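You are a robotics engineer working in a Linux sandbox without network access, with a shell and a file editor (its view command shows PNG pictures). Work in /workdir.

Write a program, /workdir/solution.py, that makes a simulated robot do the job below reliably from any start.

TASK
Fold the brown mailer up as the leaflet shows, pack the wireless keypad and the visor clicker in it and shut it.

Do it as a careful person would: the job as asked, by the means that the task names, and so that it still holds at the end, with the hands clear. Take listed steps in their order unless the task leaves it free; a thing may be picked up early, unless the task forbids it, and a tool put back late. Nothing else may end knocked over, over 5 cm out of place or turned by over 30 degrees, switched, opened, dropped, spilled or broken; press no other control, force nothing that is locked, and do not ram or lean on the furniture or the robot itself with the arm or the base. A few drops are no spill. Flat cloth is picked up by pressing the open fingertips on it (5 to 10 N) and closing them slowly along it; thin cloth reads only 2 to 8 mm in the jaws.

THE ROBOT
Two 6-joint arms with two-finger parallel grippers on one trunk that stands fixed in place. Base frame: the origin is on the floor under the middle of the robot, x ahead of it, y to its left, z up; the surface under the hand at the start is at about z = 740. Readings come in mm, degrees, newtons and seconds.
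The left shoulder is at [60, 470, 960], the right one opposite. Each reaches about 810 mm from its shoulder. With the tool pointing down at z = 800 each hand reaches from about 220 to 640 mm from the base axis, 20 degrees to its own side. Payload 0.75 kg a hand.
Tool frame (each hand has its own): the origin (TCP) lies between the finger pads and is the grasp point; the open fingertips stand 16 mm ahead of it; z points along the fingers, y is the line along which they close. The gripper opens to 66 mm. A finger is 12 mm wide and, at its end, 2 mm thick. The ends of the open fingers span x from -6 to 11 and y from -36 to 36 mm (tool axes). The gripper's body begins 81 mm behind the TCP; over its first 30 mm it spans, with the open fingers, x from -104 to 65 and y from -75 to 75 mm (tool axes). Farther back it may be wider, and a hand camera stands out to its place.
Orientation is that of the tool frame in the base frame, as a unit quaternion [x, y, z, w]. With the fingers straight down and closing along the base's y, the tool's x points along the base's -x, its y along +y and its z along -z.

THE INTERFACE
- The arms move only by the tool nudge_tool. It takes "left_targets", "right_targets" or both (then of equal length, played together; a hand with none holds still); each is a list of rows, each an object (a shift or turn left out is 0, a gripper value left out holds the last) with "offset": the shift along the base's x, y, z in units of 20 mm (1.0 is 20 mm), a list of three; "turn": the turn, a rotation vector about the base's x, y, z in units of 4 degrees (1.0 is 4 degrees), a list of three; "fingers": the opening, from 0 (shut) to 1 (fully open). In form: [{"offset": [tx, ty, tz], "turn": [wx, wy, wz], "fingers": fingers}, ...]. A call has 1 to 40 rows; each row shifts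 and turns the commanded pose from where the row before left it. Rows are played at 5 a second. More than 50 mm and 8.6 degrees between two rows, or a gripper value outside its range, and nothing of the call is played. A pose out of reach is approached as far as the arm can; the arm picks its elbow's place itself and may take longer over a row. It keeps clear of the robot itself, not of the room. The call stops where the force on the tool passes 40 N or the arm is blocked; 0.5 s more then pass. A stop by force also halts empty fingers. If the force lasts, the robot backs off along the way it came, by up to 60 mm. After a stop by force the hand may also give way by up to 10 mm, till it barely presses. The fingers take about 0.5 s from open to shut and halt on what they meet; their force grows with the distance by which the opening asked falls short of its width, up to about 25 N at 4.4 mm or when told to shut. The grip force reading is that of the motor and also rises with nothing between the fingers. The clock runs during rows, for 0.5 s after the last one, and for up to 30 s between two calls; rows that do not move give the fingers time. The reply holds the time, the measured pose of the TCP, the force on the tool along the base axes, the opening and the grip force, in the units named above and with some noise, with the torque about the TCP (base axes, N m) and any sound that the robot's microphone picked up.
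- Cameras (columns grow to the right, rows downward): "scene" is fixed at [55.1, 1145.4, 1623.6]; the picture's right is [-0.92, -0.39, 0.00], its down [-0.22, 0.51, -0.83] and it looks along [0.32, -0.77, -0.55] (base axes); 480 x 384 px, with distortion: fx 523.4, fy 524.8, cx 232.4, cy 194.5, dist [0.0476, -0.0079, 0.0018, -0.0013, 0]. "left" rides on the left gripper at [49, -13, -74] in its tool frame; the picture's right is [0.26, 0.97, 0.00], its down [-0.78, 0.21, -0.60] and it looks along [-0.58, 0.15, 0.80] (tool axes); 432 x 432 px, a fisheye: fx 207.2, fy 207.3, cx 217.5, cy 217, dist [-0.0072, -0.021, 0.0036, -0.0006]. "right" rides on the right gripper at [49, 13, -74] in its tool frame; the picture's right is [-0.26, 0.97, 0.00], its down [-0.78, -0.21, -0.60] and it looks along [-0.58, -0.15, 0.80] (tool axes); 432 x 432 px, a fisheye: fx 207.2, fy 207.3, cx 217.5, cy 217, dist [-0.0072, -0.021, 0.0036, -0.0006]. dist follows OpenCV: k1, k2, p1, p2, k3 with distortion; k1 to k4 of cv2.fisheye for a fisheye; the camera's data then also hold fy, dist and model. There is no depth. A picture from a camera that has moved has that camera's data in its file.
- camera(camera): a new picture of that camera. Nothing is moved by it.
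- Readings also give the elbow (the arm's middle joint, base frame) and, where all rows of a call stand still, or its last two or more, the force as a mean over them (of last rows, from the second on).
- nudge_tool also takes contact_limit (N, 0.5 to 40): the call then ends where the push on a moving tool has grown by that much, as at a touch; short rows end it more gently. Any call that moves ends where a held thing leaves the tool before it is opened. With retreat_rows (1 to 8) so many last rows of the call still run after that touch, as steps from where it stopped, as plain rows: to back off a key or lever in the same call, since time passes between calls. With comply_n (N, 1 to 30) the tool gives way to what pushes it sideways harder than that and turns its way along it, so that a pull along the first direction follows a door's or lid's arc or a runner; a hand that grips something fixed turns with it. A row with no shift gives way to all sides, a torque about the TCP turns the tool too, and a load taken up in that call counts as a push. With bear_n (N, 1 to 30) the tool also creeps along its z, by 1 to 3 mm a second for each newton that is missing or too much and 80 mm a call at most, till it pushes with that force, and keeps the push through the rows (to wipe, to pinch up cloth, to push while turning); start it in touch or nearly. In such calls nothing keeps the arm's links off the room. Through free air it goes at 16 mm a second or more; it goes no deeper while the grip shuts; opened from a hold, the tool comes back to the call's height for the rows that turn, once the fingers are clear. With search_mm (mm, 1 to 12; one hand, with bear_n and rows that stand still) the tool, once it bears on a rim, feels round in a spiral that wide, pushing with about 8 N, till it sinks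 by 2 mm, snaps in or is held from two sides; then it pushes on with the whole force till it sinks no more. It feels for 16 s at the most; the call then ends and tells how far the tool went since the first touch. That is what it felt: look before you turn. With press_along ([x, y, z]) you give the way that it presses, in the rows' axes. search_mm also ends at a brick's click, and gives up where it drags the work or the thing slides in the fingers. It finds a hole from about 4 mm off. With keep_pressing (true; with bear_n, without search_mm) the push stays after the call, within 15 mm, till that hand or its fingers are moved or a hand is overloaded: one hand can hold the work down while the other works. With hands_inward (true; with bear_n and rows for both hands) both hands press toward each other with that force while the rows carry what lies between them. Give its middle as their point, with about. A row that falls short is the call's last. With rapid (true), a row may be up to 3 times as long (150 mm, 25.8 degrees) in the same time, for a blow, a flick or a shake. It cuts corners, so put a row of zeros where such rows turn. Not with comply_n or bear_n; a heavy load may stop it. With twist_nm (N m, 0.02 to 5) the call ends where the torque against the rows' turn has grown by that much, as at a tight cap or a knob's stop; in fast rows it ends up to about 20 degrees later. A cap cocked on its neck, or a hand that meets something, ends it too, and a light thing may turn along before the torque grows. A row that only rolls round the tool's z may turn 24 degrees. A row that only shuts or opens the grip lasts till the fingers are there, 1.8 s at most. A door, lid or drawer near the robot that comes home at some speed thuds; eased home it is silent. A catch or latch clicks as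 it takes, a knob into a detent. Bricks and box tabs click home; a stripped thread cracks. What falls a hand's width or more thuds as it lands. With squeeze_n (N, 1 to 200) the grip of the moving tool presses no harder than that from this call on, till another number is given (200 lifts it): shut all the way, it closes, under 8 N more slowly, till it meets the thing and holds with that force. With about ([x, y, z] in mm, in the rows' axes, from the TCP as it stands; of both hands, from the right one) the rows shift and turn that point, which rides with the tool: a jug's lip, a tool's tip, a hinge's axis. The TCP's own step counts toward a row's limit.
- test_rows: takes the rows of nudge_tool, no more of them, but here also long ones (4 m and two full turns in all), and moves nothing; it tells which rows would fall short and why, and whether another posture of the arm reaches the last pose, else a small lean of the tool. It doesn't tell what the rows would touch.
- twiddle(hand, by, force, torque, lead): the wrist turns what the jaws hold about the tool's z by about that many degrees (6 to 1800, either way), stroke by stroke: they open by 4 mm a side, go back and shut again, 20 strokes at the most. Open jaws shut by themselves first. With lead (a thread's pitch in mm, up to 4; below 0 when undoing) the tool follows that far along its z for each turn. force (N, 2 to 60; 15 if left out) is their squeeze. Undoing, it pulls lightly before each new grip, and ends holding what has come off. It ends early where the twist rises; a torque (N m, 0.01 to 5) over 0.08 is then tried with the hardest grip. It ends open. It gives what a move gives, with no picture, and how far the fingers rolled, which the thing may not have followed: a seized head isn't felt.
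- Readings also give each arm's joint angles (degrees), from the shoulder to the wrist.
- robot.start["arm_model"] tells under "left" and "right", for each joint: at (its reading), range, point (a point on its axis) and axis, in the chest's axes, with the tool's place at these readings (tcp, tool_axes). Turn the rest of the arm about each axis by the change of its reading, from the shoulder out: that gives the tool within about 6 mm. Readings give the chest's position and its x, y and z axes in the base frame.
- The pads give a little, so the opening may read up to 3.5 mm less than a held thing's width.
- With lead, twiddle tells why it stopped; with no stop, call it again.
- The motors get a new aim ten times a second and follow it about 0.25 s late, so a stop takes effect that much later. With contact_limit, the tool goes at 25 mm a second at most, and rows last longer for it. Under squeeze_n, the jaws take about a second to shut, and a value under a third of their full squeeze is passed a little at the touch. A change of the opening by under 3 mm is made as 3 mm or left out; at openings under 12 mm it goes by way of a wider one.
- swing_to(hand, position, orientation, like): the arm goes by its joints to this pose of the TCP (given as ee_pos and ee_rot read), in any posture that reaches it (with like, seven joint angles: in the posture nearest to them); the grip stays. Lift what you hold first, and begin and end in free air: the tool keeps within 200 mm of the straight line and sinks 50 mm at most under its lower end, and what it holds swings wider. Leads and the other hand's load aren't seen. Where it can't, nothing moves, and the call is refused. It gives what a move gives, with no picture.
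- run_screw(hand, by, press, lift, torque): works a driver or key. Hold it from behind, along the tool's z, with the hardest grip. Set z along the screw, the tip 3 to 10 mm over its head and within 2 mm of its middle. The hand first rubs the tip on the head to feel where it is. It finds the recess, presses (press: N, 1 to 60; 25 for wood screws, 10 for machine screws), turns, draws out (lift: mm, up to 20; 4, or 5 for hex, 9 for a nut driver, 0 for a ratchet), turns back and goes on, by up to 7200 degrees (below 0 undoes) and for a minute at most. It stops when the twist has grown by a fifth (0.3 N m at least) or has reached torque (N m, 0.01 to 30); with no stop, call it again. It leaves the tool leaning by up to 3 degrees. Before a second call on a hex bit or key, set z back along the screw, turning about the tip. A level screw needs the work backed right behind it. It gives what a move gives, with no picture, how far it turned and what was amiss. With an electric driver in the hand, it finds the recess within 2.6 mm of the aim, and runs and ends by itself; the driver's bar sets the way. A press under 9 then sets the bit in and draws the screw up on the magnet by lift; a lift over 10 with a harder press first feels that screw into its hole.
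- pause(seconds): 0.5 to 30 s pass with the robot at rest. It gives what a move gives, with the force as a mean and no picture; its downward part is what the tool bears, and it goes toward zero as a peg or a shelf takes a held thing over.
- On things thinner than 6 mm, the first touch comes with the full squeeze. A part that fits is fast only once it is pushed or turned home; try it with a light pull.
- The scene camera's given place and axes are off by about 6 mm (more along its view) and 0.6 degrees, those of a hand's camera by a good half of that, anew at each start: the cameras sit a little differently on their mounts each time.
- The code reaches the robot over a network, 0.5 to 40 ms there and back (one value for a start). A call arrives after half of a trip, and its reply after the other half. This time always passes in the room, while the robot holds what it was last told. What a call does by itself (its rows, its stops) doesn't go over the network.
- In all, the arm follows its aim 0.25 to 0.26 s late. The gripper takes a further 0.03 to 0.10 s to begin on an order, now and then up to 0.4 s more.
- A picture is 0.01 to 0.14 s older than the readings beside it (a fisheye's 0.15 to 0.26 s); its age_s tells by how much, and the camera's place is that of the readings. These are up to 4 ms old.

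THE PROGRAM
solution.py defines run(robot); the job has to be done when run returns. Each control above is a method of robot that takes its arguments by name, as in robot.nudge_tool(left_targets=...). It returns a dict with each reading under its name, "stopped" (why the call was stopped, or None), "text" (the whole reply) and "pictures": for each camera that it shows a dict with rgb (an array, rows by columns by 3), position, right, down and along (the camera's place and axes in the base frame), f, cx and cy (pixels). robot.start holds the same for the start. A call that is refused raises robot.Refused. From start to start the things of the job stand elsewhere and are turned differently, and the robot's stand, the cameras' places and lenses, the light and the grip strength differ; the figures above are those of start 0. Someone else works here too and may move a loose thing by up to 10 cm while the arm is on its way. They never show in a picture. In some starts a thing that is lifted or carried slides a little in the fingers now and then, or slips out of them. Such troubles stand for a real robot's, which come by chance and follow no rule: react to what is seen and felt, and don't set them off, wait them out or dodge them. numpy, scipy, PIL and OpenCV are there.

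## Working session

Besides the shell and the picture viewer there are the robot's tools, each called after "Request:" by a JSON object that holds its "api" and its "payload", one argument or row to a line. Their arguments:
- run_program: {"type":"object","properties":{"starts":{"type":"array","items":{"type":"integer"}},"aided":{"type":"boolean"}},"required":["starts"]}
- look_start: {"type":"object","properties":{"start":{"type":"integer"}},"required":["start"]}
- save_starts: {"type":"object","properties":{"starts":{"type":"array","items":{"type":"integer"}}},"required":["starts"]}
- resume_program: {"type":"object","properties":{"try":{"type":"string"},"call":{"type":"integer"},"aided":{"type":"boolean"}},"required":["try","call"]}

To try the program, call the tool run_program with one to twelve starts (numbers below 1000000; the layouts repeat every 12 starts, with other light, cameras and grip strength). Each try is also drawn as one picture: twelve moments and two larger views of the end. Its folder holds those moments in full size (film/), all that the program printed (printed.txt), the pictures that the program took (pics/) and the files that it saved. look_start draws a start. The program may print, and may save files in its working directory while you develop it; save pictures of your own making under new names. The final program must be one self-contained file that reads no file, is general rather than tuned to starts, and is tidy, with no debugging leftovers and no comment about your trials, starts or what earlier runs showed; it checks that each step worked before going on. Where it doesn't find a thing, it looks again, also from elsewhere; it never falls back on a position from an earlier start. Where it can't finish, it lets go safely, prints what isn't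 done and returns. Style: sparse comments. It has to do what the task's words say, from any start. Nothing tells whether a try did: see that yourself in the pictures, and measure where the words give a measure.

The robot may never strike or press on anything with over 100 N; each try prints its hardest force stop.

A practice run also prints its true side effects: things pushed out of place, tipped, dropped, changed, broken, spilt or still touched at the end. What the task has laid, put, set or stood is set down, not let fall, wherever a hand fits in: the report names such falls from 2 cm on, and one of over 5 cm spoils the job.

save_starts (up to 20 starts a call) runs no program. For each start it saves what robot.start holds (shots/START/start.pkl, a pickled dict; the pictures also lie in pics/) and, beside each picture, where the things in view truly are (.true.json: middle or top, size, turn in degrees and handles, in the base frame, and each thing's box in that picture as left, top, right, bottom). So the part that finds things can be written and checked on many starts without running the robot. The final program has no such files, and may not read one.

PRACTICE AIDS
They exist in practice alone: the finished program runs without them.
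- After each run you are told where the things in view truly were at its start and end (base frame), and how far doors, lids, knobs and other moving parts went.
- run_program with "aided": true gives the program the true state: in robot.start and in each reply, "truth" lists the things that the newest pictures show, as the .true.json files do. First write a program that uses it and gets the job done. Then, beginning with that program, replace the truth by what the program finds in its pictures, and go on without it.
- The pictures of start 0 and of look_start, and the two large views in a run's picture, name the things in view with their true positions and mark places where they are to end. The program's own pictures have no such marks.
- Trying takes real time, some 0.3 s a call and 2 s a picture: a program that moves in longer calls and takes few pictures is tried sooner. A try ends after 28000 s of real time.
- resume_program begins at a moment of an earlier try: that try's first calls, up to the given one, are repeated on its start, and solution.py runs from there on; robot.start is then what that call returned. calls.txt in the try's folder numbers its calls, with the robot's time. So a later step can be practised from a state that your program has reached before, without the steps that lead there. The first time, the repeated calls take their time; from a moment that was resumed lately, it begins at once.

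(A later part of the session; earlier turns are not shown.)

```bash
cd /workdir; cat src/a_geom.py src/b_model.py src/d_arms.py
```

```text
import re
from itertools import product

import cv2
import numpy as np
from numpy.linalg import inv, norm
from scipy.ndimage import gaussian_filter, map_coordinates
from scipy.optimize import least_squares, minimize
from scipy.spatial import ConvexHull
from scipy.spatial.transform import Rotation

TABLE = 740.0
HANDS = ("left", "right")
SIDE = {"left": -1, "right": 1}
OTHER = {"left": "right", "right": "left"}
UP = np.array([0.0, 0.0, 1.0])


class Trouble(Exception):
    """A step that could not be done."""


# ---------------------------------------------------------------- geometry

def pose(p=(0, 0, 0), R=np.eye(3)):
    T = np.eye(4)
    T[:3, :3], T[:3, 3] = R, p
    return T


def unit(v):
    v = np.asarray(v, float)
    return v / (norm(v, axis=-1, keepdims=True) + 1e-12)


def sin(deg):
    return np.sin(np.radians(deg))


def cos(deg):
    return np.cos(np.radians(deg))


def heading(v):
    return np.degrees(np.arctan2(v[1], v[0]))


def wrap(deg):
    return (deg + 180) % 360 - 180


def rot(axis, deg):
    R, i, j = np.eye(3), (axis + 1) % 3, (axis + 2) % 3
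    R[i, i] = R[j, j] = cos(deg)
    R[j, i], R[i, j] = sin(deg), -sin(deg)
    return R


def turn(vector):
    return cv2.Rodrigues(np.radians(np.asarray(vector, float)))[0]


def turn_of(R):
    return Rotation.from_matrix(R[:3, :3]).as_rotvec(degrees=True)


def aim(z, y):
    z, y = unit(z), np.asarray(y, float)
    y = unit(y - z * (y @ z))
    return np.array([np.cross(y, z), y, z]).T


def at(T, points):
    return np.asarray(points, float) @ T[:3, :3].T + T[:3, 3]


def small(x):
    return pose(x[:3], turn(x[3:6]))


def on_table(x, y, yaw):
    return pose((x, y, TABLE), rot(2, yaw))


def shifted(T, v):
    return pose(T[:3, 3] + v, T[:3, :3])


def between(A, B, t):
    R = turn(t * turn_of(B[:3, :3] @ A[:3, :3].T)) @ A[:3, :3]
    return pose(A[:3, 3] + t * (B[:3, 3] - A[:3, 3]), R)


DOWN = aim((0, 0, -1), (0, 1, 0))


# -------------------------------------------------------------- kinematics

Q_LOW = np.array([-175.0, -104, 2, -175, -105, -175])
Q_HIGH = np.array([175.0, 70, 178, 175, 126, 175])
FLANGE = aim((1, 0, 0), (0, 1, 0))
UPPER_ARM = np.hypot(60, 300)


def shoulder(hand):
    return np.array([60.0, -470.0 * SIDE[hand], 960.0])


def chain(hand, q):
    """The tool's pose, and a point and the axis of each joint."""
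    s, p, R = SIDE[hand], shoulder(hand), np.eye(3)
    links = ((2, s, q[0], (0, 0, 0)), (1, 1, q[1], (60, 0, 300)), (1, 1, q[2] - 90, (200, 0, 0)),
             (0, s, q[3], (100, 0, 0)), (1, 1, q[4], (105, 0, 0)), (0, s, q[5], (95, 0, 0)))
    points, axes = [], []
    for axis, sign, angle, link in links:
        points.append(p)
        axes.append(sign * R[:, axis])
        R = R @ rot(axis, sign * angle)
        p = p + R @ link
    return pose(p, R @ FLANGE), np.array(points), np.array(axes)


def forward(hand, q):
    return chain(hand, q)[0]


def postures(hand, T):
    """Both wrist postures that give this pose, whatever the joints' ranges."""
    s, w = SIDE[hand], T[:3, 3] - 200 * T[:3, 2] - shoulder(hand)
    r, d = np.hypot(w[0], w[1]), norm(w)
    if not 20 < d < UPPER_ARM + 299.9:
        return []
    lean = 90 - heading((r, w[2])) - np.degrees(np.arccos((UPPER_ARM ** 2 + d * d - 9e4) / (2 * UPPER_ARM * d)))
    q2 = lean - heading((300, 60))
    dip = heading((r - UPPER_ARM * sin(lean), UPPER_ARM * cos(lean) - w[2]))
    R = (rot(2, heading(w)) @ rot(1, dip)).T @ T[:3, :3] @ FLANGE.T
    bend = np.degrees(np.arccos(np.clip(R[0, 0], -1, 1)))
    return [np.array([s * heading(w), q2, dip + 90 - q2, s * heading((-k * R[2, 0], k * R[1, 0])), k * bend,
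                      s * heading((k * R[0, 2], k * R[0, 1]))]) for k in (1, -1)]


# ----------------------------------------------------------------- cameras

class View:
    """One picture with its lens and its place."""

    def __init__(self, picture):
        self.rgb = np.asarray(picture["rgb"])
        self.lens = picture
        self.fisheye = picture.get("model") == "fisheye"
        self.dist = np.array(picture.get("dist", np.zeros(5)), float)
        self.focus = np.array([picture["f"], picture.get("fy", picture["f"])])
        self.centre = np.array([picture["cx"], picture["cy"]])
        u, _, v = np.linalg.svd(np.array([picture["right"], picture["down"], picture["along"]], float).T)
        self.given = pose(picture["position"], u @ v)
        self.T = self.given
        self.smooth = gaussian_filter(self.rgb.astype(np.float32), (0.6, 0.6, 0))
        self.light = self.smooth.mean(2)
        self.white = np.percentile(self.light, 85)
        self.warm = (self.smooth[..., 0] - self.smooth[..., 2]) / (3 * self.light + 0.1 * self.white)

    def project(self, points, T=None):
        T = self.T if T is None else T
        Q, d = (np.asarray(points, float) - T[:3, 3]) @ T[:3, :3], self.dist
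        if self.fisheye:
            r = np.hypot(Q[..., 0], Q[..., 1]) + 1e-9
            a = np.minimum(np.arctan2(r, Q[..., 2]), 1.7)
            b = a * a
            xy = Q[..., :2] * (a * (1 + b * (d[0] + b * (d[1] + b * (d[2] + b * d[3])))) / r)[..., None]
        else:
            x, y = np.moveaxis(np.clip(Q[..., :2] / np.maximum(Q[..., 2:], 1), -1.2, 1.2), -1, 0)
            b = x * x + y * y
            k = 1 + b * (d[0] + b * (d[1] + b * d[4]))
            xy = np.stack([x * k + 2 * d[2] * x * y + d[3] * (b + 2 * x * x),
                           y * k + d[2] * (b + 2 * y * y) + 2 * d[3] * x * y], -1)
        return xy * self.focus + self.centre

    def rays(self, pixels, T=None):
        T = self.T if T is None else T
        want = (np.asarray(pixels, float) - self.centre) / self.focus
        xy = want.copy()
        for _ in range(7):
            r = norm(xy, axis=-1, keepdims=True) + 1e-9
            D = np.concatenate([xy * np.sin(r) / r, np.cos(r)] if self.fisheye else [xy, np.ones_like(r)], -1)
            xy += want - (self.project(100 * D, np.eye(4)) - self.centre) / self.focus
        return unit(D) @ T[:3, :3].T

    def inside(self, pixels, border=3):
        ok = np.all((pixels > border) & (pixels < np.array(self.light.shape[::-1]) - 1 - border), -1)
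        return ok & (norm(pixels - self.centre, axis=-1) < 218 - border) if self.fisheye else ok

    def sample(self, layer, pixels):
        return map_coordinates(layer, [pixels[..., 1], pixels[..., 0]], order=1, mode="nearest")


# -------------------------------------------------------------- the mailer
# Its frame lies on the table under the middle of the floor panel: x to the right, y toward the lid.

CARD = 3.0
HALF_X, HALF_Y, WALL = 88.5, 56.5, 61.0


def both_halves(half):
    return half + [(-x, y) for x, y in reversed(half)]


def blank():
    """Panel name: parent, a point of its crease, the way it lies from there, its outline."""
    panels = {
        "floor": (None, (0, 0), (0, 1), both_halves([(88.5, -56.5), (88.5, 56.5)])),
        "front": ("floor", (0, -56.5), (0, -1), both_halves([(85, -117.3), (85, -56.5)])),
        "back": ("floor", (0, 56.5), (0, 1), both_halves([(85, 56.5), (85, 117.5)])),
        "lid": ("back", (0, 117.5), (0, 1), both_halves([(77, 117.5), (77, 227)])),
        "tuck": ("lid", (0, 227), (0, 1), both_halves([(72, 227), (72, 264), (69.5, 273), (63, 279.5), (54, 282)])),
    }
    ear = [(85, 59), (133, 59), (137, 63), (137, 99.5), (113, 114.5), (85, 114.5)]
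    wing = [(77, 120), (90, 123), (102, 130), (112, 139.5), (121, 151.5), (128, 166), (128, 202.5), (77, 221.5)]
    for hand, s in SIDE.items():
        for name, parent, x, outline in (
                ("front ear", "front", 85, [(x, -y) for x, y in reversed(ear)]),
                ("back ear", "back", 85, ear),
                ("outer", "floor", 88.5, [(88.5, -57.7), (149.3, -57.7), (149.3, 57.7), (88.5, 57.7)]),
                ("top", hand + " outer", 149.3, [(149.3, -53.7), (156.3, -53.7), (156.3, 53.7), (149.3, 53.7)]),
                ("inner", hand + " top", 156.3, [(156.3, -53.7), (215, -51.7), (215, 51.7), (156.3, 53.7)]),
                ("wing", "lid", 77, wing)):
            panels[hand + " " + name] = (parent, (s * x, 0), (s, 0), [(s * a, b) for a, b in outline[::s]])
    return {name: (parent, np.array([*crease, CARD / 2]), np.array([*way, 0.0]), np.array(outline, float))
            for name, (parent, crease, way, outline) in panels.items()}


PANELS = blank()
CREASES = [name for name in PANELS if name != "floor"]


def unfold(M, angles):
    """For each panel, the transform from the flat blank to where it is now."""
    frames = {"floor": M}
    for name in CREASES:
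        parent, crease, way, _ = PANELS[name]
        R = turn(np.cross(way, UP) * angles.get(name, 0.0))
        frames[name] = frames[parent] @ pose(crease - R @ crease, R)
    return frames


def rim_samples(step=5.0):
    """Points along each panel's outline: the panel, the point, the outward normal."""
    rows = []
    for k, (_, _, _, outline) in enumerate(PANELS.values()):
        for a, b in zip(outline, np.roll(outline, -1, 0)):
            n, out = int(norm(b - a) / step), unit((b[1] - a[1], a[0] - b[0]))
            rows += [(k, *(a + (b - a) * (i + 0.5) / n), CARD / 2, *out, 0) for i in range(n)]
    rows = np.array(rows)
    return rows[:, 0].astype(int), rows[:, 1:4], rows[:, 4:7]


RIM_PANEL, RIM_POINT, RIM_OUT = rim_samples()


def depth_in(outline, xy):
    """How far points lie inside a convex outline."""
    edge = np.roll(outline, -1, 0) - outline
    out = unit(edge[:, ::-1] * (1, -1))
    return ((outline * out).sum(1) - xy @ out.T).min(-1)


def cast(frames, eye, rays, grow=0.0):
    """For each ray, the distance to the first panel that it meets, and that panel's number."""
    best, which = np.full(len(rays), np.inf), np.full(len(rays), -1)
    for k, name in enumerate(PANELS):
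        F = frames[name]
        o, d = (eye - F[:3, 3]) @ F[:3, :3], rays @ F[:3, :3]
        t = (CARD / 2 - o[2]) / np.where(np.abs(d[:, 2]) < 1e-6, 1e-6, d[:, 2])
        hit = (t > 0) & (t < best) & (depth_in(PANELS[name][3], o[:2] + t[:, None] * d[:, :2]) > -grow)
        best[hit], which[hit] = t[hit], k
    return best, which


# ---------------------------------------------------------------- the arms

STIFFNESS = np.array([2.8, 3.9, 5, 3, 3, 3])  # N m per degree
LAG = np.array([[-0.22, -0.1, -0.55, -0.05, -0.35, -0.25], [0.06, 0.8, 0.0, 0.2, 0.2, 0.15]])  # degrees, each way
SAG = np.array([[0, 0.29, 0, 0.8, 0, 0], [0, 0.13, 0, 0.42, 0, 0]])  # degrees per N m of weight, each way


class Arm:
    """One arm: its calibration, the pose that it is told and the lag of its joints."""

    SPREAD = np.array([3, 3, 3, 4, 4, 4, 8, 8, 6, 3.5, 3.5, 8, 0.35, 0.35, 0.35])

    def __init__(self, hand, reply):
        self.hand = hand
        self.error = np.zeros(15)  # joint zeros, shift of the foot, camera mount
        self.lag = LAG.copy()
        self.way = np.zeros(6)
        self.push = np.zeros(3)  # the force that the fingertips are to exert
        self.opening = 66.0
        self.load = []  # what it carries: solids with their poses in the tool's frame
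        self.holding = False  # whether it is keeping the mailer down
        self.lost = False  # whether a stop has left the commanded pose in doubt
        self.update(reply)
        self.told = self.read
        self.goal = self.q

    def update(self, reply):
        h = self.hand
        self.read = pose(reply[h + "_ee_pos"], Rotation.from_quat(reply[h + "_ee_rot"]).as_matrix())
        self.angles = np.delete(np.array(reply[h + "_joint angles"], float), 2)
        self.width = reply[h + "_grip_width"]
        self.force = np.array(reply.get(h + "_mean force", reply[h + "_ft_force"]), float)

    def corrected(self, read, angles, error):
        nominal, true = forward(self.hand, angles), forward(self.hand, angles + error[:6])
        return pose(read[:3, 3] + (true - nominal)[:3, 3] + error[6:9], true[:3, :3] @ nominal[:3, :3].T @ read[:3, :3])

    @property
    def T(self):
        return self.corrected(self.read, self.angles, self.error)

    @property
    def q(self):
        found = self.postures(self.T)
        return min(found, key=lambda q: np.abs(q - self.angles).sum()) if found else self.angles

    @property
    def target(self):
        return self.pose_at(self.goal)

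    def pose_at(self, q):
        return shifted(forward(self.hand, q + self.error[:6]), self.error[6:9])

    def postures(self, T):
        return [q - self.error[:6] for q in postures(self.hand, shifted(T, -self.error[6:9]))]

    def solve(self, T, margin=2.0):
        """The joint readings for a true pose, with the wrist bent down and clear of its singularity."""
        for q in self.postures(T)[:1]:
            if q[4] > 8 + margin and np.all(q > Q_LOW + margin) and np.all(q < Q_HIGH - margin):
                return q
        return None

    def lead(self, q, way):
        T, points, axes = chain(self.hand, q)
        masses = ((0.9, 1, points[1:3].mean(0)), (0.8, 2, points[3]), (0.2, 3, points[4]), (0.8, 5, at(T, (0, 0, -110))))
        weight = sum(9.81e-3 * kg * np.cross(points - p, axes)[:, 2] * (np.arange(6) <= last) for kg, last, p in masses)
        lag = self.lag + SAG * weight
        load = np.cross(axes, at(T, TIP) - points) @ self.push / 1000 / STIFFNESS
        told = q + load + np.where(way == 0, lag.mean(0), np.where(way < 0, lag[0], lag[1]))
        return forward(self.hand, np.clip(told, Q_LOW + 0.5, Q_HIGH - 0.5))


def rows_between(A, B):
    return int(max(norm(B[:3, 3] - A[:3, 3]) / 48, norm(turn_of(B @ inv(A))) / 8.3)) + 1


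class Hands:
    """Moves both arms in true coordinates."""

    def __init__(self, robot):
        self.robot, self.reply, self.clicks = robot, robot.start, 0
        self.arms = {h: Arm(h, robot.start) for h in HANDS}

    def __getitem__(self, hand):
        return self.arms[hand]

    def take(self, reply):
        self.reply = reply
        self.clicks += reply["text"].count("click")
        for arm in self.arms.values():
            arm.update(reply)

    def swing(self, hand, q):
        arm = self[hand]
        T = arm.lead(q, np.zeros(6))
        try:
            self.take(self.robot.swing_to(hand=hand, position=T[:3, 3].tolist(), like=np.insert(q, 2, 0).tolist(),
                                          orientation=Rotation.from_matrix(T[:3, :3]).as_quat().tolist()))
        except self.robot.Refused:
            return False
        arm.told, arm.goal, arm.way, arm.lost = T, q, np.zeros(6), False
        return True

    def send(self, told, still=0, openings=(), **options):
        """Plays lists of commanded poses, going on where card slipping off a finger has ended a call."""
        first, count = 0, max(map(len, told.values()))
        for _ in range(8):
            rows, owners, now = {h: [] for h in told}, [], {h: self[h].told for h in told}
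            for i in range(first, count):
                to = {h: path[min(i, len(path) - 1)] for h, path in told.items()}
                n = max(rows_between(now[h], to[h]) for h in told)
                for h in told:
                    self[h].opening = float(openings[h][i]) if h in openings else self[h].opening
                    rows[h] += n * [{"offset": ((to[h] - now[h])[:3, 3] / (20 * n)).tolist(),
                                     "turn": (turn_of(to[h] @ inv(now[h])) / (4 * n)).tolist(),
                                     "fingers": self[h].opening / 66}]
                now, owners = to, owners + n * [i]
            ended = self.play({h: rows[h] + still * [{"fingers": self[h].opening / 66}] for h in told}, options)
            if ended is None:
                for h in told:
                    self[h].told = now[h]
                return self.ease()
            first = owners[min(ended, len(owners) - 1)]
        raise Trouble("the hands keep being stopped")

    def play(self, rows, options):
        """Returns the number of the row in which the rows ended early, if they did."""
        for i in range(0, max(map(len, rows.values())), 40):
            before = {h: self[h].read for h in HANDS}
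            self.take(self.robot.nudge_tool(**{h + "_targets": r[i:i + 40] for h, r in rows.items()}, **options))
            if "out of reach" in self.reply["text"] or self.reply["stopped"] and "left the tool" not in self.reply["text"]:
                self.lose_track()
            if self.reply["stopped"]:
                for h in HANDS:
                    self.take_up(h, None if h in rows else before[h])
                row = re.search(r"in row (\d+)", self.reply["text"])
                return i + (int(row[1]) - 1 if row else 39)
        return None

    def take_up(self, hand, before):
        """A stop sets both commanded poses to the measured ones; an idle hand is put back as it was."""
        arm = self[hand]
        arm.lost = True
        if before is None:
            push, arm.push = arm.push, np.zeros(3)
            arm.told, arm.push = arm.lead(arm.q, np.zeros(6)), push
        elif arm.push.any():
            step = {"offset": ((arm.told - before)[:3, 3] / 60).tolist(), "turn": (turn_of(arm.told @ inv(before)) / 12).tolist()}
            self.take(self.robot.nudge_tool(**{hand + "_targets": 3 * [step]}))

    def lose_track(self):
        for arm in self.arms.values():
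            arm.goal, arm.way, arm.push, arm.holding, arm.lost = arm.q, np.zeros(6), np.zeros(3), False, True
            arm.told = arm.lead(arm.goal, arm.way)
        raise Trouble("a hand is blocked")

    def ease(self):
        """A press grows as it lasts; this keeps a holding hand's well under the force that stops the robot."""
        for h, arm in self.arms.items():
            if arm.holding and norm(arm.force) > 31 and arm.push[2] < -9:
                arm.push = arm.push + min(norm(arm.force) - 27, 8) / 1.3 * UP
                self.send({h: [arm.lead(arm.goal, arm.way)]})

    def wait(self, seconds):
        for _ in range(int(np.ceil(seconds / 4))):
            self.take(self.robot.pause(seconds=min(seconds, 4)))
            if self.reply["stopped"]:
                self.lose_track()
            self.ease()

    def run(self, paths, still=0, pushes=(), **options):
        """Follows lists of joint readings, leading each joint by its friction. Pushes are forces along the way."""
        told = {}
        for h, path in paths.items():
            arm, told[h] = self[h], []
            last = arm.goal
            for i, q in enumerate(path):
                arm.push = pushes[h][i] if h in pushes else arm.push
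                moved = np.abs(q - last) > 0.08
                arm.way = np.where(moved, np.sign(q - last), arm.way)
                last = np.where(moved, q, last)
                told[h].append(arm.lead(q, arm.way))
            arm.goal = path[-1]
        self.send(told, still, **options)

    def joint_path(self, hand, poses):
        path = [self[hand].solve(T, 0.5) for T in poses]
        if any(q is None for q in path):
            raise Trouble(f"the {hand} arm cannot reach")
        return path

    def line(self, hand, T, step=15.0, start=None):
        A = self[hand].target if start is None else start
        n = int(max(norm((T - A)[:3, 3]) / step, norm(turn_of(T @ inv(A))) / min(6.0, step))) + 1
        return [between(A, T, (i + 1) / n) for i in range(n)]

    def follow(self, hand, poses, still=0, **options):
        self.run({hand: self.joint_path(hand, poses)}, still, **options)

    def move(self, hand, T, step=15.0, still=0, **options):
        self.follow(hand, self.line(hand, T, step), still, **options)

    def arc(self, hand, q, start=None):
        start = self[hand].goal if start is None else start
        n = int(np.max(np.abs(q - start) * (1.8, 1.8, 1.8, 1, 1, 1)) / 7) + 1
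        return [start + (q - start) * (i + 1) / n for i in range(n)]

    def miss(self, hand):
        return norm(at(self[hand].T, TIP) - at(self[hand].target, TIP))

    def settle(self, hand, within=1.0, tries=5):
        """Works the friction out of a hand that is in free air."""
        arm = self[hand]
        for _ in range(tries):
            if self.miss(hand) < within:
                break
            if norm(arm.force) > 19:
                raise Trouble(f"the {hand} hand meets something")
            miss = arm.goal - arm.q
            for j in np.flatnonzero(arm.way):
                k = int(arm.way[j] > 0)
                arm.lag[k, j] += np.clip(0.8 * miss[j], -0.7, 0.7) * (j not in (3, 5))
            arm.lag = np.clip(arm.lag, LAG - 1.2, LAG + 1.2)
            arm.way = np.where(np.abs(miss) > (0.05, 0.06, 0.07, 0.3, 0.15, 0.5), np.sign(miss), 0)
            self.send({hand: [arm.lead(arm.goal, arm.way)]}, 1)
        arm.way = np.zeros(6)
        self.send({hand: [arm.lead(arm.goal, arm.way)]})

    def touch(self, hand, way=-UP, most=16):
        """Creeps on till the fingertips are held back. Returns whether they were."""
        arm, start = self[hand], self[hand].target
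        for step in range(2, most + 1, 2):
            self.follow(hand, [shifted(start, step * way)])
            if (at(arm.target, TIP) - at(arm.T, TIP)) @ way > 2.8:
                return True
        return False

    def press(self, hand, newtons, holding=False):
        """Bears down where the hand is now."""
        arm = self[hand]
        arm.goal, arm.way, arm.push, arm.holding = arm.q, np.array([0, np.sign(newtons), 0, 0, 0, 0]), -newtons * UP, holding
        self.send({hand: [between(arm.told, arm.lead(arm.goal, arm.way), t) for t in (0.5, 1)]}, 1)

    def grip(self, hand, opening, **options):
        self[hand].opening = opening
        self.send({hand: [self[hand].told]}, 3, **options)
        return self[hand].width

    def look(self, camera):
        view = View(self.robot.camera(camera=camera)["pictures"][camera])
        view.camera = camera
        if camera in HANDS:
            arm = self[camera]
            view.read, view.angles = arm.read, arm.angles
            view.T = self.camera_pose(view, arm.error)
        return view

    def camera_pose(self, view, error):
        tool = self[view.camera].corrected(view.read, view.angles, error)
        return tool @ inv(view.read) @ view.given @ small(error[9:])
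```

```bash
cd /workdir; cat src/c_fit.py src/e_calib.py src/f_shape.py src/g_world.py
```

```text
# ------------------------------------------------- fitting it to pictures

def rim_now(frames, index, lift):
    F = np.array([frames[name] for name in PANELS])[RIM_PANEL[index]]
    return np.einsum("nij,nj->ni", F[:, :3, :3], RIM_POINT[index] + lift[:, None] * UP) + F[:, :3, 3]


def silhouette(view, frames):
    """The rim samples that show against the background: number, face, pixel, outward way in the picture."""
    index, eye = np.arange(len(RIM_PANEL)), view.T[:3, 3]
    R = np.array([frames[name][:3, :3] for name in PANELS])[RIM_PANEL]
    P = rim_now(frames, index, np.zeros(len(index)))
    out, face = np.einsum("nij,nj->ni", R, RIM_OUT), R[:, :, 2]
    sight = unit(P - eye)
    across = unit(np.cross(sight, np.cross(face, out)))
    across *= np.sign((across * out).sum(1))[:, None]
    lift = CARD / 2 * np.sign((across * face).sum(1))
    P = P + lift[:, None] * face
    far = norm(P - eye, axis=1)
    beside = unit(P + across * (3.5 * far / view.focus[0] + 1.5)[:, None] - eye)
    pixel = view.project(P)
    along = unit(view.project(P + 0.5 * np.cross(face, out)) - pixel)
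    way = along[:, ::-1] * (1, -1)
    way *= np.sign(((view.project(P + 0.5 * across) - pixel) * way).sum(1))[:, None]
    ok = (cast(frames, eye, beside)[1] < 0) & view.inside(pixel, 5) & (np.abs((sight * face).sum(1)) > 0.15)
    return index[ok], lift[ok], pixel[ok], way[ok]


def match_edges(view, frames, reach):
    """Seeks the step from brown to not brown near each silhouette sample."""
    index, lift, pixel, way = silhouette(view, frames)
    steps = np.arange(-reach - 2, reach + 2.1, 0.5)
    line = pixel[:, None] + way[:, None] * steps[:, None]
    warm, light = view.sample(view.warm, line), view.sample(view.light, line)
    lit = view.inside(line) & (light > 0.36 * view.white)
    drop = (warm[:, :-8] - warm[:, 8:]) * lit[:, :-8] * lit[:, 8:]
    slope = warm[:, 3:-5] - warm[:, 5:-3]
    k = np.clip(((drop > 0.045) * slope).argmax(1), 1, slope.shape[1] - 2)
    i = np.arange(len(k))
    a, b, c = slope[i, k - 1], slope[i, k], slope[i, k + 1]
    offset = steps[k + 4] + 0.25 * np.clip((a - c) / np.minimum(a - 2 * b + c, -1e-9), -1, 1)
    ok = drop[i, k] > 0.045
    seen = lit[:, len(steps) // 2 - 4] & lit[:, len(steps) // 2 + 4]
    return index[ok], lift[ok], (pixel + way * offset[:, None])[ok], way[ok], int(seen.sum())


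def locate_camera(view, frames, reach=28):
    """Moves the view's camera till the mailer's outline fits. Returns the number and share of samples that do."""
    for r in [r for r in (28, 20, 12, 6) if r <= reach] + [3, 2]:
        index, lift, found, way, seen = match_edges(view, frames, r)
        if len(index) < 40:
            return 0, 0.0
        P = rim_now(frames, index, lift)
        fit = least_squares(lambda x: ((view.project(P, view.T @ small(x)) - found) * way).sum(1),
                            np.zeros(6), loss="cauchy", f_scale=max(0.5, r / 6), max_nfev=12)
        view.T = view.T @ small(fit.x)
    good = np.abs(fit.fun) < 1
    view.matches = index[good], lift[good], found[good], way[good]
    return int(good.sum()), good.sum() / max(seen, 1)


def fit_mailer(views, M, angles, free=(), reaches=(12, 6, 3, 2)):
    """Fits the mailer's place, and the free creases, to views. Returns them with the share of samples that fit."""
    def state(x):
        return M @ pose((x[0], x[1], 0), rot(2, x[2])), {**angles, **{n: angles.get(n, 0) + d for n, d in zip(free, x[3:])}}

    def misses(x):
        frames = unfold(*state(x))
        return np.concatenate([((view.project(rim_now(frames, index, lift)) - found) * way).sum(1)
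                               for view, (index, lift, found, way, _) in zip(views, matches)] + [x / spread])

    x, spread = np.zeros(3 + len(free)), np.array([15, 15, 8] + [20] * len(free))
    for reach in reaches:
        frames = unfold(*state(x))
        matches = [match_edges(view, frames, reach) for view in views]
        fit = least_squares(misses, x, loss="cauchy", f_scale=max(0.7, reach / 5), max_nfev=8)
        x = fit.x
    return *state(x), (np.abs(fit.fun[:-len(x)]) < 1.5).sum() / max(1, sum(m[4] for m in matches))


# ------------------------------------------------------------- calibration

def calibrate(hands, views, place):
    """Fits both arms' errors, and the flat blank's place, to views of it. Returns the place and the residual."""
    data = []
    for view in views:
        index, lift, found, way = [a[::3] for a in view.matches]
        data.append((view, RIM_POINT[index] + lift[:, None] * UP, found, way))

    def misses(x):
        errors = dict(zip(HANDS, x[:30].reshape(2, 15)))
        out = [x[:30] / np.tile(Arm.SPREAD, 2), (x[30:] - place) / 50]
        for view, P, found, way in data:
            T = hands.camera_pose(view, errors[view.camera])
            e = ((view.project(at(on_table(*x[30:]), P), T) - found) * way).sum(1)
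            out.append(0.7 * e / (1 + (e / 2) ** 2) ** 0.25)
        return np.concatenate(out)

    x = least_squares(misses, np.concatenate([hands[h].error for h in HANDS] + [place]), max_nfev=12).x
    for h, error in zip(HANDS, x[:30].reshape(2, 15)):
        hands[h].error = error
    return x[30:], np.sqrt(np.mean(misses(x)[len(x):] ** 2))


def viewpoints(arm, M, count, allowed):
    """Postures with well spread wrist angles whose camera sees the blank."""
    rng, found = np.random.default_rng(1), []
    for _ in range(2500):
        R = turn(rng.uniform(0, 45) * rot(2, rng.uniform(0, 360))[0]) @ rot(2, rng.uniform(0, 360)) @ DOWN
        sight = R @ (-0.75, -0.15 * SIDE[arm.hand], 0.64)
        if sight[2] > -0.7:
            continue
        eye = at(M, (rng.uniform(-40, 40), rng.uniform(10, 70), 0)) + sight / sight[2] * rng.uniform(180, 250)
        T = pose(eye - R @ (49, 0, -74), R)
        q = arm.solve(T, 7)
        if q is not None and abs(q[3]) < 75 and T[2, 3] > 850 and 260 < T[0, 3] < 440 and at(T, (0, 0, -200))[0] > 190:
            found.append(q)
    found = np.array([q for q in found[:400] if allowed(q)] + [PARK])
    chosen = [found[np.abs(found - np.median(found, 0)).sum(1).argmin()]]
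    for _ in range(count - 1):
        gaps = norm((found[:, None] - np.array(chosen)) * (2, 2, 1.5, 1, 1.3, 0.5), axis=2).min(1)
        chosen.append(found[gaps.argmax()])
    return sorted(chosen, key=lambda q: q[5])


# ------------------------------------------------------- the hand's shape

class Solid:
    """A convex body, from slices (z, x from, x to, y from, y to)."""

    def __init__(self, *slices, step=15.0):
        rings = np.array([[(a, c, z), (b, c, z), (b, d, z), (a, d, z)] for z, a, b, c, d in slices], float)
        self.slices, corners = slices, rings.reshape(-1, 3)
        self.low, self.high = corners.min(0), corners.max(0)
        self.planes = np.unique(ConvexHull(corners).equations.round(3), axis=0)
        edges = [*zip(corners, np.roll(rings, 1, 1).reshape(-1, 3)), *zip(corners[:-4], corners[4:])]
        self.points = np.unique(np.vstack([np.linspace(a, b, int(norm(b - a) / step) + 2) for a, b in edges]), axis=0)

    def gap(self, T, points):
        """The least distance to the points, up to FAR."""
        P = (points - T[:3, 3]) @ T[:3, :3]
        P = P[((P > self.low - FAR) & (P < self.high + FAR)).all(1)]
        return (P @ self.planes[:, :3].T + self.planes[:, 3]).max(1, initial=-np.inf).min(initial=FAR)


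FAR = 30.0
FINGER = Solid((16, -3, 8, 0, 2), (0, -6.5, 11.5, 0, 8.5), (-25, -15.5, 21, 0, 18), (-52, -26, 31.5, 1, 26),
               (-73, -17, 25, 3, 25), step=8.0)
BODY = [Solid((-72, -14, 25, -76, 76), (-101, -14, 25, -76, 76)),
        Solid((-72, 25, 62, -24, 24), (-83, 25, 67, -24, 24), (-93, 25, 60, -24, 24)),
        Solid((-80, -37, 20, -20, 20), (-135, -37, 20, -22, 22), (-230, -30, 30, -32, 32)),
        Solid((-98, -112, -106, -23, 23), (-120, -123, -37, -23, 23), (-143, -78, -37, -23, 23))]
FOREARM = Solid((0, -32, 32, -35, 35), (330, -32, 32, -35, 35), step=25.0)
TIP = np.array([2.5, 0, 16])


def hand_parts(T, opening):
    """The hand's solids with their poses; the two fingers come first."""
    return [(FINGER, T @ pose((0, s * opening / 2, 0), np.diag([1.0, s, 1]))) for s in (1, -1)] + [(b, T) for b in BODY]


def arm_parts(arm, q, opening=None):
    T, joints, axes = chain(arm.hand, q + arm.error[:6])
    forearm = pose(joints[4] + arm.error[6:9], aim(joints[2] - joints[4], axes[4]))
    T = shifted(T, arm.error[6:9])
    return (hand_parts(T, arm.opening if opening is None else opening) + [(FOREARM, forearm)]
            + [(solid, T @ grip) for solid, grip in arm.load])


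def surface(solids):
    return np.vstack([at(T, solid.points) for solid, T in solids])


def gap_to(solids, points):
    return min(solid.gap(T, points) for solid, T in solids)


def gap_between(A, B):
    return min(gap_to(A, surface(B)), gap_to(B, surface(A)))


def card_samples(step=8.0):
    rows = {}
    for k, (name, (_, _, _, outline)) in enumerate(PANELS.items()):
        low, high = outline.min(0), outline.max(0)
        grid = np.stack(np.meshgrid(*[np.arange(a + 3, b, step) for a, b in zip(low, high)]), -1).reshape(-1, 2)
        xy = np.vstack([grid[depth_in(outline, grid) > 2], outline, RIM_POINT[RIM_PANEL == k, :2]])
        rows[name] = np.c_[xy, np.full(len(xy), CARD / 2)]
    return rows


CARD_POINTS = card_samples()


def card_points(frames, without=()):
    return np.vstack([at(frames[name], P) for name, P in CARD_POINTS.items() if name not in without])


def lean(tilt, toward, roll=0):
    """The tool, tilted to point toward a heading. Unrolled, its camera is below and its fingers close across."""
    return rot(2, toward) @ rot(1, -tilt) @ DOWN @ rot(2, roll)


def stances(*columns):
    """All combinations of the values, those that stay nearest to each column's first one coming first."""
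    return [values for _, values in sorted((sum(i for i, _ in row), tuple(v for _, v in row))
                                           for row in product(*map(enumerate, columns)))]


def tip_at(point, R, tip=TIP):
    return pose(point - R @ tip, R)


def tip_against(point, way, R, opening=0.0, finger=0):
    """The pose in which a fingertip, or both, pushing along a way just meets the face through a point."""
    ys = [s * (opening / 2 + t) for s in ([finger] if finger else [1, -1]) for t in (0, 2)]
    corners = np.array([(x, y, 16) for x in (-3, 8) for y in ys]) @ R.T
    middle = corners.mean(0)
    return pose(point - middle - way * ((corners - middle) @ way).max(), R)


# ---------------------------------------------------- moving in free air

PLATE_X, PLATE_Z = 188.0, 850.0
PARK = np.array([25, 5, 95, 0, 75, 25.0])


class World:
    """What is known of the table top, and ways through it."""

    def __init__(self, hands):
        self.hands = hands
        self.M, self.angles = None, {}
        self.obstacles = {}
        self.contents = {}  # the packed items' poses in the mailer's frame

    def frames(self, **more):
        return unfold(self.M, {**self.angles, **more})

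    def room(self, hand, other=None):
        """A function that gives the clearance of a posture from the furniture and the other arm."""
        arm, mate = self.hands[hand], self.hands[OTHER[hand]]
        fixed = list(self.obstacles.values()) + (arm_parts(mate, mate.goal) if other is None else other)
        fixed += [(BLOCKS[name], self.M @ place) for name, place in self.contents.items()]
        points = surface(fixed)

        def clearance(parts):
            P = surface(parts)
            plate = np.maximum(P[:, 0] - PLATE_X, P[:, 2] - PLATE_Z).min()
            return min(plate, surface(parts[2:])[:, 2].min() - TABLE, gap_to(parts, points), gap_to(fixed, P))

        return clearance

    def route(self, hand, q, margin):
        """Postures that lead to one through free air, or None. Two trees of them grow till they meet."""
        arm, room, card = self.hands[hand], self.room(hand), card_points(self.frames())

        def clearance(q):
            parts = arm_parts(arm, q)
            return min(room(parts), gap_to(parts, card), surface(parts[:2])[:, 2].min() - TABLE)

        def apart(a, b):
            return np.abs((b - a) * (9, 9, 7, 3, 4, 2)).sum()

        def free(a, b):
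            n = int(apart(a, b) / 14) + 1
            for t in sorted(np.arange(1, n + 1) / n, key=lambda t: (t * 8) % 1):
                p = a + t * (b - a)
                if clearance(p) < min([margin] + [gap - 2 + 0.15 * apart(p, end) for end, gap in ends]):
                    return False
            return True

        def near(q):
            T = arm.pose_at(q)
            way = rng.uniform(0, 90) * UP - rng.uniform(0, 70) * T[:3, 2] + rng.normal(0, min(tries * 1.5, 45), 3)
            return arm.solve(shifted(T, way * rng.choice((0.4, 1))))

        start, rng = arm.goal, np.random.default_rng(0)
        ends = [(end, clearance(end)) for end in (start, q)]
        if free(start, q):
            return [q]
        forth, back = [[start]], [[q]]
        for tries in range(160):
            mine, theirs = (forth, back) if tries % 2 == 0 else (back, forth)
            branch = mine[rng.integers(len(mine))]
            via = near(branch[-1])
            if via is not None and tries > 12 and rng.random() < 0.4:
                via += rng.random() * (PARK - via) * (1, 1, 1, 1, 1, 0)
            if via is not None and free(branch[-1], via):
                mine.append(branch + [via])
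                link = next((other for other in theirs[:1] + theirs[:0:-1][:5] if free(via, other[-1])), None)
                if link:
                    return (mine[-1] + link[::-1] if mine is forth else link + mine[-1][::-1])[1:]
        return None

    def travel(self, hand, q, margin=14.0):
        arm = self.hands[hand]
        route = self.route(hand, q, margin) or self.route(hand, q, 7.0) or self.route(hand, q, 1.0)
        if not route:
            raise Trouble(f"the {hand} hand finds no free way")
        self.hands.run({hand: [p for a, b in zip([arm.goal] + route, route) for p in self.hands.arc(hand, b, a)]})
        if arm.lost:
            self.hands.swing(hand, q)
```

```bash
cd /workdir; cat src/h_touch.py src/j_look.py
```

```text
# ------------------------------------------------------ touching the card
# Strokes are planned in the mailer's frame as if the right hand worked and the left one held.

PRELOAD = 16.0


def finger_tip(R, opening, way):
    """The pad's end of the finger that stands farthest along a way."""
    return TIP + (0, opening / 2 * np.sign(R[:, 1] @ way), 0)


def arc_point(crease, way, angle, r):
    return np.asarray(crease, float) + r * (cos(angle) * np.asarray(way, float) + sin(angle) * UP)


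def row_at(table, u):
    return [np.interp(u, np.arange(len(table)), column) for column in table.T]


class Folder(World):
    """Reaching for the card, holding it and pushing it."""

    worker, holder = "right", "left"
    FAST = False  # DEV

    def employ(self, hand):
        self.worker, self.holder = hand, OTHER[hand]

    @property
    def frame(self):
        return self.M @ np.diag([SIDE[self.worker], 1, 1, 1])

    def placed(self, T):
        return self.frame @ T @ np.diag([1, SIDE[self.worker], 1, 1])

    def planned(self, T):
        return inv(self.frame) @ T @ np.diag([1, SIDE[self.worker], 1, 1])

    def named(self, name):
        side, _, rest = name.partition(" ")
        return OTHER[side] + " " + rest if rest and self.worker == "left" else name

    def mirrored(self, angles):
        return {self.named(name): angle for name, angle in angles.items()}

    def angle(self, name):
        return self.angles.get(self.named(name), 0.0)

    def rate(self, hand, steps, opening=0.0, touch=(), room=None):
        """The least clearance along steps of (pose, crease angles); the fingers may meet the touched panels."""
        arm, room, worst, last = self.hands[hand], room or self.room(hand), FAR, None
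        touch = [self.named(name) for name in touch]
        path = [arm.solve(self.placed(T), 3) for T, _ in steps]
        for q, (_, angles) in zip(path, steps):
            if q is None or last is not None and np.abs(q - last).max() > 170:
                return -np.inf
            parts, frames, last = arm_parts(arm, q, opening), self.frames(**self.mirrored(angles)), q
            worst = min(worst, room(parts), gap_to(parts[:2], card_points(frames, touch)) + 3,
                        gap_to(parts[2:7], card_points(frames)) - 3, q[4], 1.5 * (163 - q[2]), 3 * (q[2] - 17))
        return worst

    def choose(self, hand, options, plan, opening=0.0, touch=(), enough=3.0):
        """The first option whose plan leaves enough room, or else the roomiest."""
        room, best, most = self.room(hand), None, -7.0
        for option in options:
            gap = self.rate(hand, plan(*option), opening, touch, room)
            if gap > most:
                best, most = option, gap
            if gap >= enough:
                break
        if best is None:
            raise Trouble(f"the {hand} hand has no room")
        if best != options[0] or most < enough: print('  choose', hand, best, round(most, 1))  # DEV
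        return best

    def reach(self, hand, T, back, opening=0.0):
        """Brings a hand exactly to a pose, from a little way back."""
        H = self.hands
        if H[hand].opening != opening:
            if H.grip(hand, opening) > opening + 1.7 and not opening:
                raise Trouble(f"the {hand} hand has caught something")
        self.travel(hand, H.joint_path(hand, [self.placed(shifted(T, back))])[0])
        H.move(hand, self.placed(T), 8)
        H.settle(hand)

    def go(self, hand, poses, step=8.0, forces=None, openings=None, brace=0.0):
        """Moves through poses, with a force exerted and an opening at each. The other hand may brace against it."""
        H, path, extras = self.hands, [], [np.r_[self.hands[hand].push, self.hands[hand].opening]]
        for i, T in enumerate(poses):
            line = H.line(hand, self.placed(T), step, path[-1] if path else None)
            path += line
            extra = np.r_[self.frame[:3, :3] @ (np.zeros(3) if forces is None else forces[i]),
                          H[hand].opening if openings is None else openings[i]]
            extras += list(np.linspace(extras[-1], extra, len(line) + 1)[1:])
        extras = np.array(extras[1:])
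        paths, pushes, mate = {hand: H.joint_path(hand, path)}, {hand: extras[:, :3]}, H[OTHER[hand]]
        if brace:
            paths[mate.hand], pushes[mate.hand] = [mate.goal] * len(path), mate.push * UP - brace * extras[:, :3] * (1, 1, 0)
        H.run(paths, 1, pushes, openings={hand: extras[:, 3]})

    def bear(self, hand, T, newtons, back=(0, 0, 30)):
        """Sets the shut fingers on something and presses down."""
        self.reach(hand, shifted(T, 5 * UP), back)
        if not self.hands.touch(hand):
            raise Trouble(f"the {hand} hand does not feel what it is to press")
        self.hands.press(hand, newtons, True)

    def hold(self, x, y, tilt, toward, roll, newtons=19):
        """Holds the mailer down by its floor."""
        def plan(tilt, toward, roll):
            return [(tip_against(np.array([x, y, CARD]), -UP, lean(tilt, toward, roll)), {})]

        options = stances((tilt, tilt + 5, tilt - 5), (toward, toward - 10, toward + 10), (roll, roll - 15, roll + 15))
        self.bear(self.holder, plan(*self.choose(self.holder, options, plan, 0.0, ["floor"]))[0][0], newtons)

    def let_go(self, hand):
        self.hands.press(hand, 0)
        self.hands.move(hand, shifted(self.hands[hand].target, 25 * UP), 8)

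    def park(self, *hands):
        for hand in sorted(hands, key=lambda h: self.hands[h].push.any()):
            if self.hands[hand].push.any():
                self.let_go(hand)
            if np.abs(self.hands[hand].goal - PARK).max() > 1:
                self.travel(hand, PARK)

    def fingertip(self, hand, way):
        T = self.planned(self.hands[hand].T)
        return at(T, finger_tip(T[:3, :3], self.hands[hand].opening, way))

    def hook(self, crease, way, length, top, stance):
        """Lifts a flap off the table by the friction of a finger's pad on its edge, and lets it go again."""
        H, hand, way = self.hands, self.worker, np.asarray(way, float)
        self.reach(hand, hook_pose(crease, way, stance, 0, length + 3, 7), 35 * UP, 66.0)
        down = 6 * UP * H.touch(hand, most=14)
        z = max(self.fingertip(hand, way)[2], -4)
        self.go(hand, [hook_pose(crease, way, stance, 0, r, z) for r in (length + 1, length - 2)], 2,
                [-down - 3 * way, -down - (PRELOAD + 2) * way], brace=0.55)
        r = np.clip((self.fingertip(hand, way) - crease) @ way, length - 6, length + 2)
        angles = np.r_[0, 1.5, 3, np.linspace(6, top, 8)] if not self.FAST else np.r_[0, 3, np.linspace(9, top, 5)]
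        self.go(hand, [hook_pose(crease, way, stance, a, r, z) for a in angles], 14 if self.FAST else 6,
                [arc_point(0, way, a, -PRELOAD * min(1, 1.5 - a / 50)) + arc_point(0, way, a + 90, a / 18) for a in angles], brace=0.65)
        p = self.fingertip(hand, way) - crease; print(f'  hook z {z:.1f} in {r - length:.1f} up {np.hypot(p @ way, p[2] - z) - length:.1f}', down[2], 'fast' * self.FAST)  # DEV
        self.go(hand, [hook_pose(crease, way, stance, top, length + 7, z), hook_pose(crease, way, stance, 30, length + 26, z, 10)], brace=1.0)


FINGERS = surface([(Solid(*FINGER.slices, step=2.0), T) for _, T in hand_parts(np.eye(4), 0)[:2]])


def behind(angles, name, xy, R):
    """The pose in which the shut fingers, their tip at a place of the blank, meet a panel's outer face."""
    F = unfold(np.eye(4), angles)[name]
    T = tip_at(at(F, (*xy, 0)), R)
    P = at(inv(F) @ T, FINGERS)
    return shifted(T, -F[:3, 2] * P[depth_in(PANELS[name][3], P[:, :2]) > 0, 2].max(initial=0))


def behind_edge(angle, length, pitch, depth):
    """The angle and radius of a fingertip whose face, at a pitch, bears on a flap's edge."""
    slant = min(angle + pitch, 90)
    r, lag = length - 3 - depth * sin(slant), depth * cos(slant) + CARD / 2
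    return angle - heading((r, lag)), np.hypot(r, lag)


def shove_pose(crease, way, stance, angle, length, pitch=14.0, depth=14.0, opening=66.0):
    """The open hand with its outer finger behind a flap's edge."""
    return hook_pose(crease, way, stance, *behind_edge(angle, length, pitch, depth), CARD / 2, pitch, opening)


def hook_pose(crease, way, stance, angle, r, z=0.0, pitch=None, opening=66.0):
    """The open hand with its outer fingertip on an arc round a crease. A stance is a lean along the crease and a roll."""
    sideways, roll = stance
    pitch = 9 + 0.35 * min(angle, 32) if pitch is None else pitch
    R = turn(np.cross(UP, way) * pitch) @ turn(np.multiply(way, sideways)) @ lean(0, heading(np.negative(way)), roll)
    return tip_at(arc_point(crease, way, angle, r) + z * UP, R, finger_tip(R, opening, way))


# The back wall's angle: the fork's slope against it, its slant toward the lid and how far its roll trails.
FORK = np.array([(0, 30, 0, 0), (10, 30, 0, 9), (20, 27, 0, 6), (40, 20, 8, 5), (60, 10, 14, 5), (70, 3, 18, 2),
                 (85, -6, 21, 0), (105, -8, 22, 3), (112, -8, 23, 7), (132, -13, 28, 33)], float)


def fork_pose(angle, opening=66.0, x=74.0, r=45.0):
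    """The right hand, coming from the side, with one finger under the back wall."""
    slope, slant, trail = [np.interp(angle, FORK[:, 0], column) for column in FORK.T[1:]]
    along, face, across = [arc_point(0, (0, 1, 0), angle + a, 1) for a in (0, 90, 90 - trail)]
    R = aim(-cos(slope) * (sin(slant) * along + (cos(slant), 0, 0)) - sin(slope) * face, across)
    return tip_at(r * along - CARD / 2 * face + (x, HALF_Y, CARD / 2), R, finger_tip(R, opening, -face))


SIDE_CREASES = ("right outer", "right top", "right inner")

# The side wall's three creases, the tool's tilt, and the room left behind the outer wall.
RAISE = np.array([(0, 2, 10, 30), (15, 6, 25, 30), (45, 6, 25, 33), (70, 6, 25, 36), (90, 6, 25, 40)], float)
CURL = np.array([(50, 2, 18, 48), (90, 4, 22, 45), (91, 14, 32, 42), (90, 45, 35, 38), (75, 70, 35, 34)], float)
ROLL = np.array([(50, 42, 18, 14, 40), (68, 55, 30, 14, 22), (88, 75, 32, 12, 1), (90, 86, 36, 6, -3),
                 (90, 88, 48, 0, -3), (90, 90, 56, -5, 1)], float)


def side_angles(row):
    return dict(zip(SIDE_CREASES, row))


def inner_face(row):
    return arc_point(0, (1, 0, 0), sum(row[:3]) + 90, 1)


def curl_pose(rise, top, inner, tilt, r=None, slant=0.0, roll=90.0, y=0.0):
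    """The shut hand with its leading finger on the inner wall: on its face at a radius, or else behind its edge."""
    F, R = unfold(np.eye(4), side_angles((rise, top, inner)))["right inner"], rot(1, tilt) @ rot(0, slant) @ lean(0, 180, roll)
    out = R[:, 1] * np.sign(R[0, 1])
    if r:
        lead = at(F, (156.3 + r, y, 0))
    else:
        lead = arc_point(at(F, (156.3, y, CARD / 2)), (1, 0, 0), *behind_edge(rise + top + inner, 58.7, tilt - 21, 13))
    lead += out * 2 * (out @ F[:3, 2] < 0)
    lead[2] = max(lead[2], 5)
    return tip_at(lead, R)


def roll_pose(rise, top, inner, tilt, slack, r=48.0, slant=12.0, y=-8.0):
    """The pose and opening with one finger on the inner wall and the other behind the outer one."""
    T, F = curl_pose(rise, top, inner, tilt, r, slant, -90, y), unfold(np.eye(4), side_angles([rise]))["right outer"]
    out = T[:3, 1] * np.sign(T[0, 1])
    opening = np.clip((F[:3, 3] - at(T, TIP)) @ F[:3, 2] / min(out @ F[:3, 2], -0.01) + slack, 0, 64)
    return shifted(T, out * opening / 2), opening


def ear_press_pose(back, R, r=40.0):
    """The shut fingers lying across the sloping edge of the far back ear."""
    edge = at(unfold(np.eye(4), {"back": back, "left back ear": 88})["left back ear"], (-85 - r, 132 - 0.625 * r, CARD / 2))
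    return tip_at(edge + 5.5 * UP, R, TIP - (0, 0, 12))


# ---------------------------------------------------------- keeping track

SURVEY = np.array([(55, 8, 74, 0, 92, 55), (42, 0, 85, 0, 58, 25), (30, -3, 90, 0, 80, 30), (5, -3, 90, 0, 80, 5)], float)
BLOCKS = {name: Solid((0, -w / 2, w / 2, -l / 2, l / 2), (h, -w / 2, w / 2, -l / 2, l / 2), step=8.0)
          for name, ((w, l, h), _) in ITEMS.items()}


def showing_blank(views, place):
    """Those views whose cameras can be located against the flat blank."""
    frames, good = unfold(on_table(*place), {}), []
    for view in views:
        believed = view.T
        count, share = locate_camera(view, frames)
        view.T = believed
        good += [view] * bool(count > 90 and share > 0.6)
    return good


class Watcher(Folder):
    """Finding the things and following the mailer's shape."""

    table, scene = None, None

    def look_round(self, shift=0.0):
        H, views = self.hands, []
        for q in SURVEY - (shift, 0, 0, 0, 0, shift):
            H.run({h: H.arc(h, q) for h in HANDS}, 2)
            views += [H.look(h) for h in HANDS]
        return views

    def calibrate_on(self, views, place):
        place, residual = calibrate(self.hands, showing_blank(views, place), place)
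        for view in views:
            view.T = self.hands.camera_pose(view, self.hands[view.camera].error)
        self.M = on_table(*place)
        self.table, leaflet = find_table(views, self.M)
        self.obstacles["leaflet"] = ROUND_LEAFLET, leaflet
        return place, residual

    def survey(self):
        """Finds the blank, the table, the leaflet and the items, and calibrates the arms on the blank."""
        H = self.hands
        for h in HANDS:
            H.swing(h, np.r_[min(H[h].angles[0], 50), SURVEY[-1, 1:5], min(H[h].angles[5], 50)])
        for shift in (0, 8, 25):
            views = self.look_round(shift)
            guesses = sorted(map(guess_blank, views[:6]), reverse=True)
            place = next((place for _, place in guesses if len(showing_blank(views, place)) >= 3), None)
            if place is None:
                continue
            place, _ = self.calibrate_on(views, place)
            for h in HANDS:
                room = self.room(h)
                for q in viewpoints(H[h], self.M, 9, lambda q: room(arm_parts(H[h], q)) > 24):
                    self.travel(h, q, 22)
                    H.send({h: [H[h].told]}, 1)
                    views.append(H.look(h))
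                self.travel(h, PARK, 22)
            place, residual = self.calibrate_on(views, place)
            print('calibrated', place, round(residual, 2), len(views))  # DEV
            if residual < 0.55 and len(showing_blank(views[8:], place)) >= 11:
                for name in ITEMS:
                    self.note(name, find_item(name, views))
                return
        raise Trouble("the flat mailer is not to be seen")

    def note(self, name, place):
        self.obstacles.pop(name, None)
        if place is not None:
            self.obstacles[name] = BLOCKS[name], on_table(*place)

    def whereabouts(self, name):
        """Where an item was last seen; if it is lost, it is sought all over the table."""
        for shift in (0, 20):
            if name not in self.obstacles:
                for h in HANDS:
                    self.travel(h, SURVEY[-1])
                self.note(name, find_item(name, self.look_round(shift)))
        if name not in self.obstacles:
            raise Trouble(f"the {name} is not to be seen")
        return self.obstacles[name][1]

    def views(self):
        views = [self.hands.look(h) for h in HANDS]
        if self.scene is not None:
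            views.append(self.hands.look("scene"))
            views[-1].T = self.scene
        return views

    def see_blank(self):
        """Finds the flat blank anew, and the scene camera's place by it."""
        self.scene = None
        views = self.views()
        fits = [fit_mailer(views, self.M, {}, reaches=(20, 12, 6, 3, 2))]
        if fits[0][2] < 0.6:
            fits += [fit_mailer(views, on_table(*guess_blank(view)[1]), {}, reaches=(20, 12, 6, 3, 2)) for view in views]
        self.M, _, share = max(fits, key=lambda fit: fit[2])
        if share < 0.4:
            raise Trouble("the flat mailer is not to be seen")
        scene = self.hands.look("scene")
        count, share = locate_camera(scene, self.frames(), 12)
        self.scene = scene.T if count > 120 and share > 0.55 else None
        print('blank', self.M[:2, 3], round(heading(self.M[:, 0]), 1), 'scene', count, round(share, 2))  # DEV

    def see(self, *free):
        self.M, self.angles, _ = fit_mailer(self.views(), self.M, self.angles, [self.named(name) for name in free])
```

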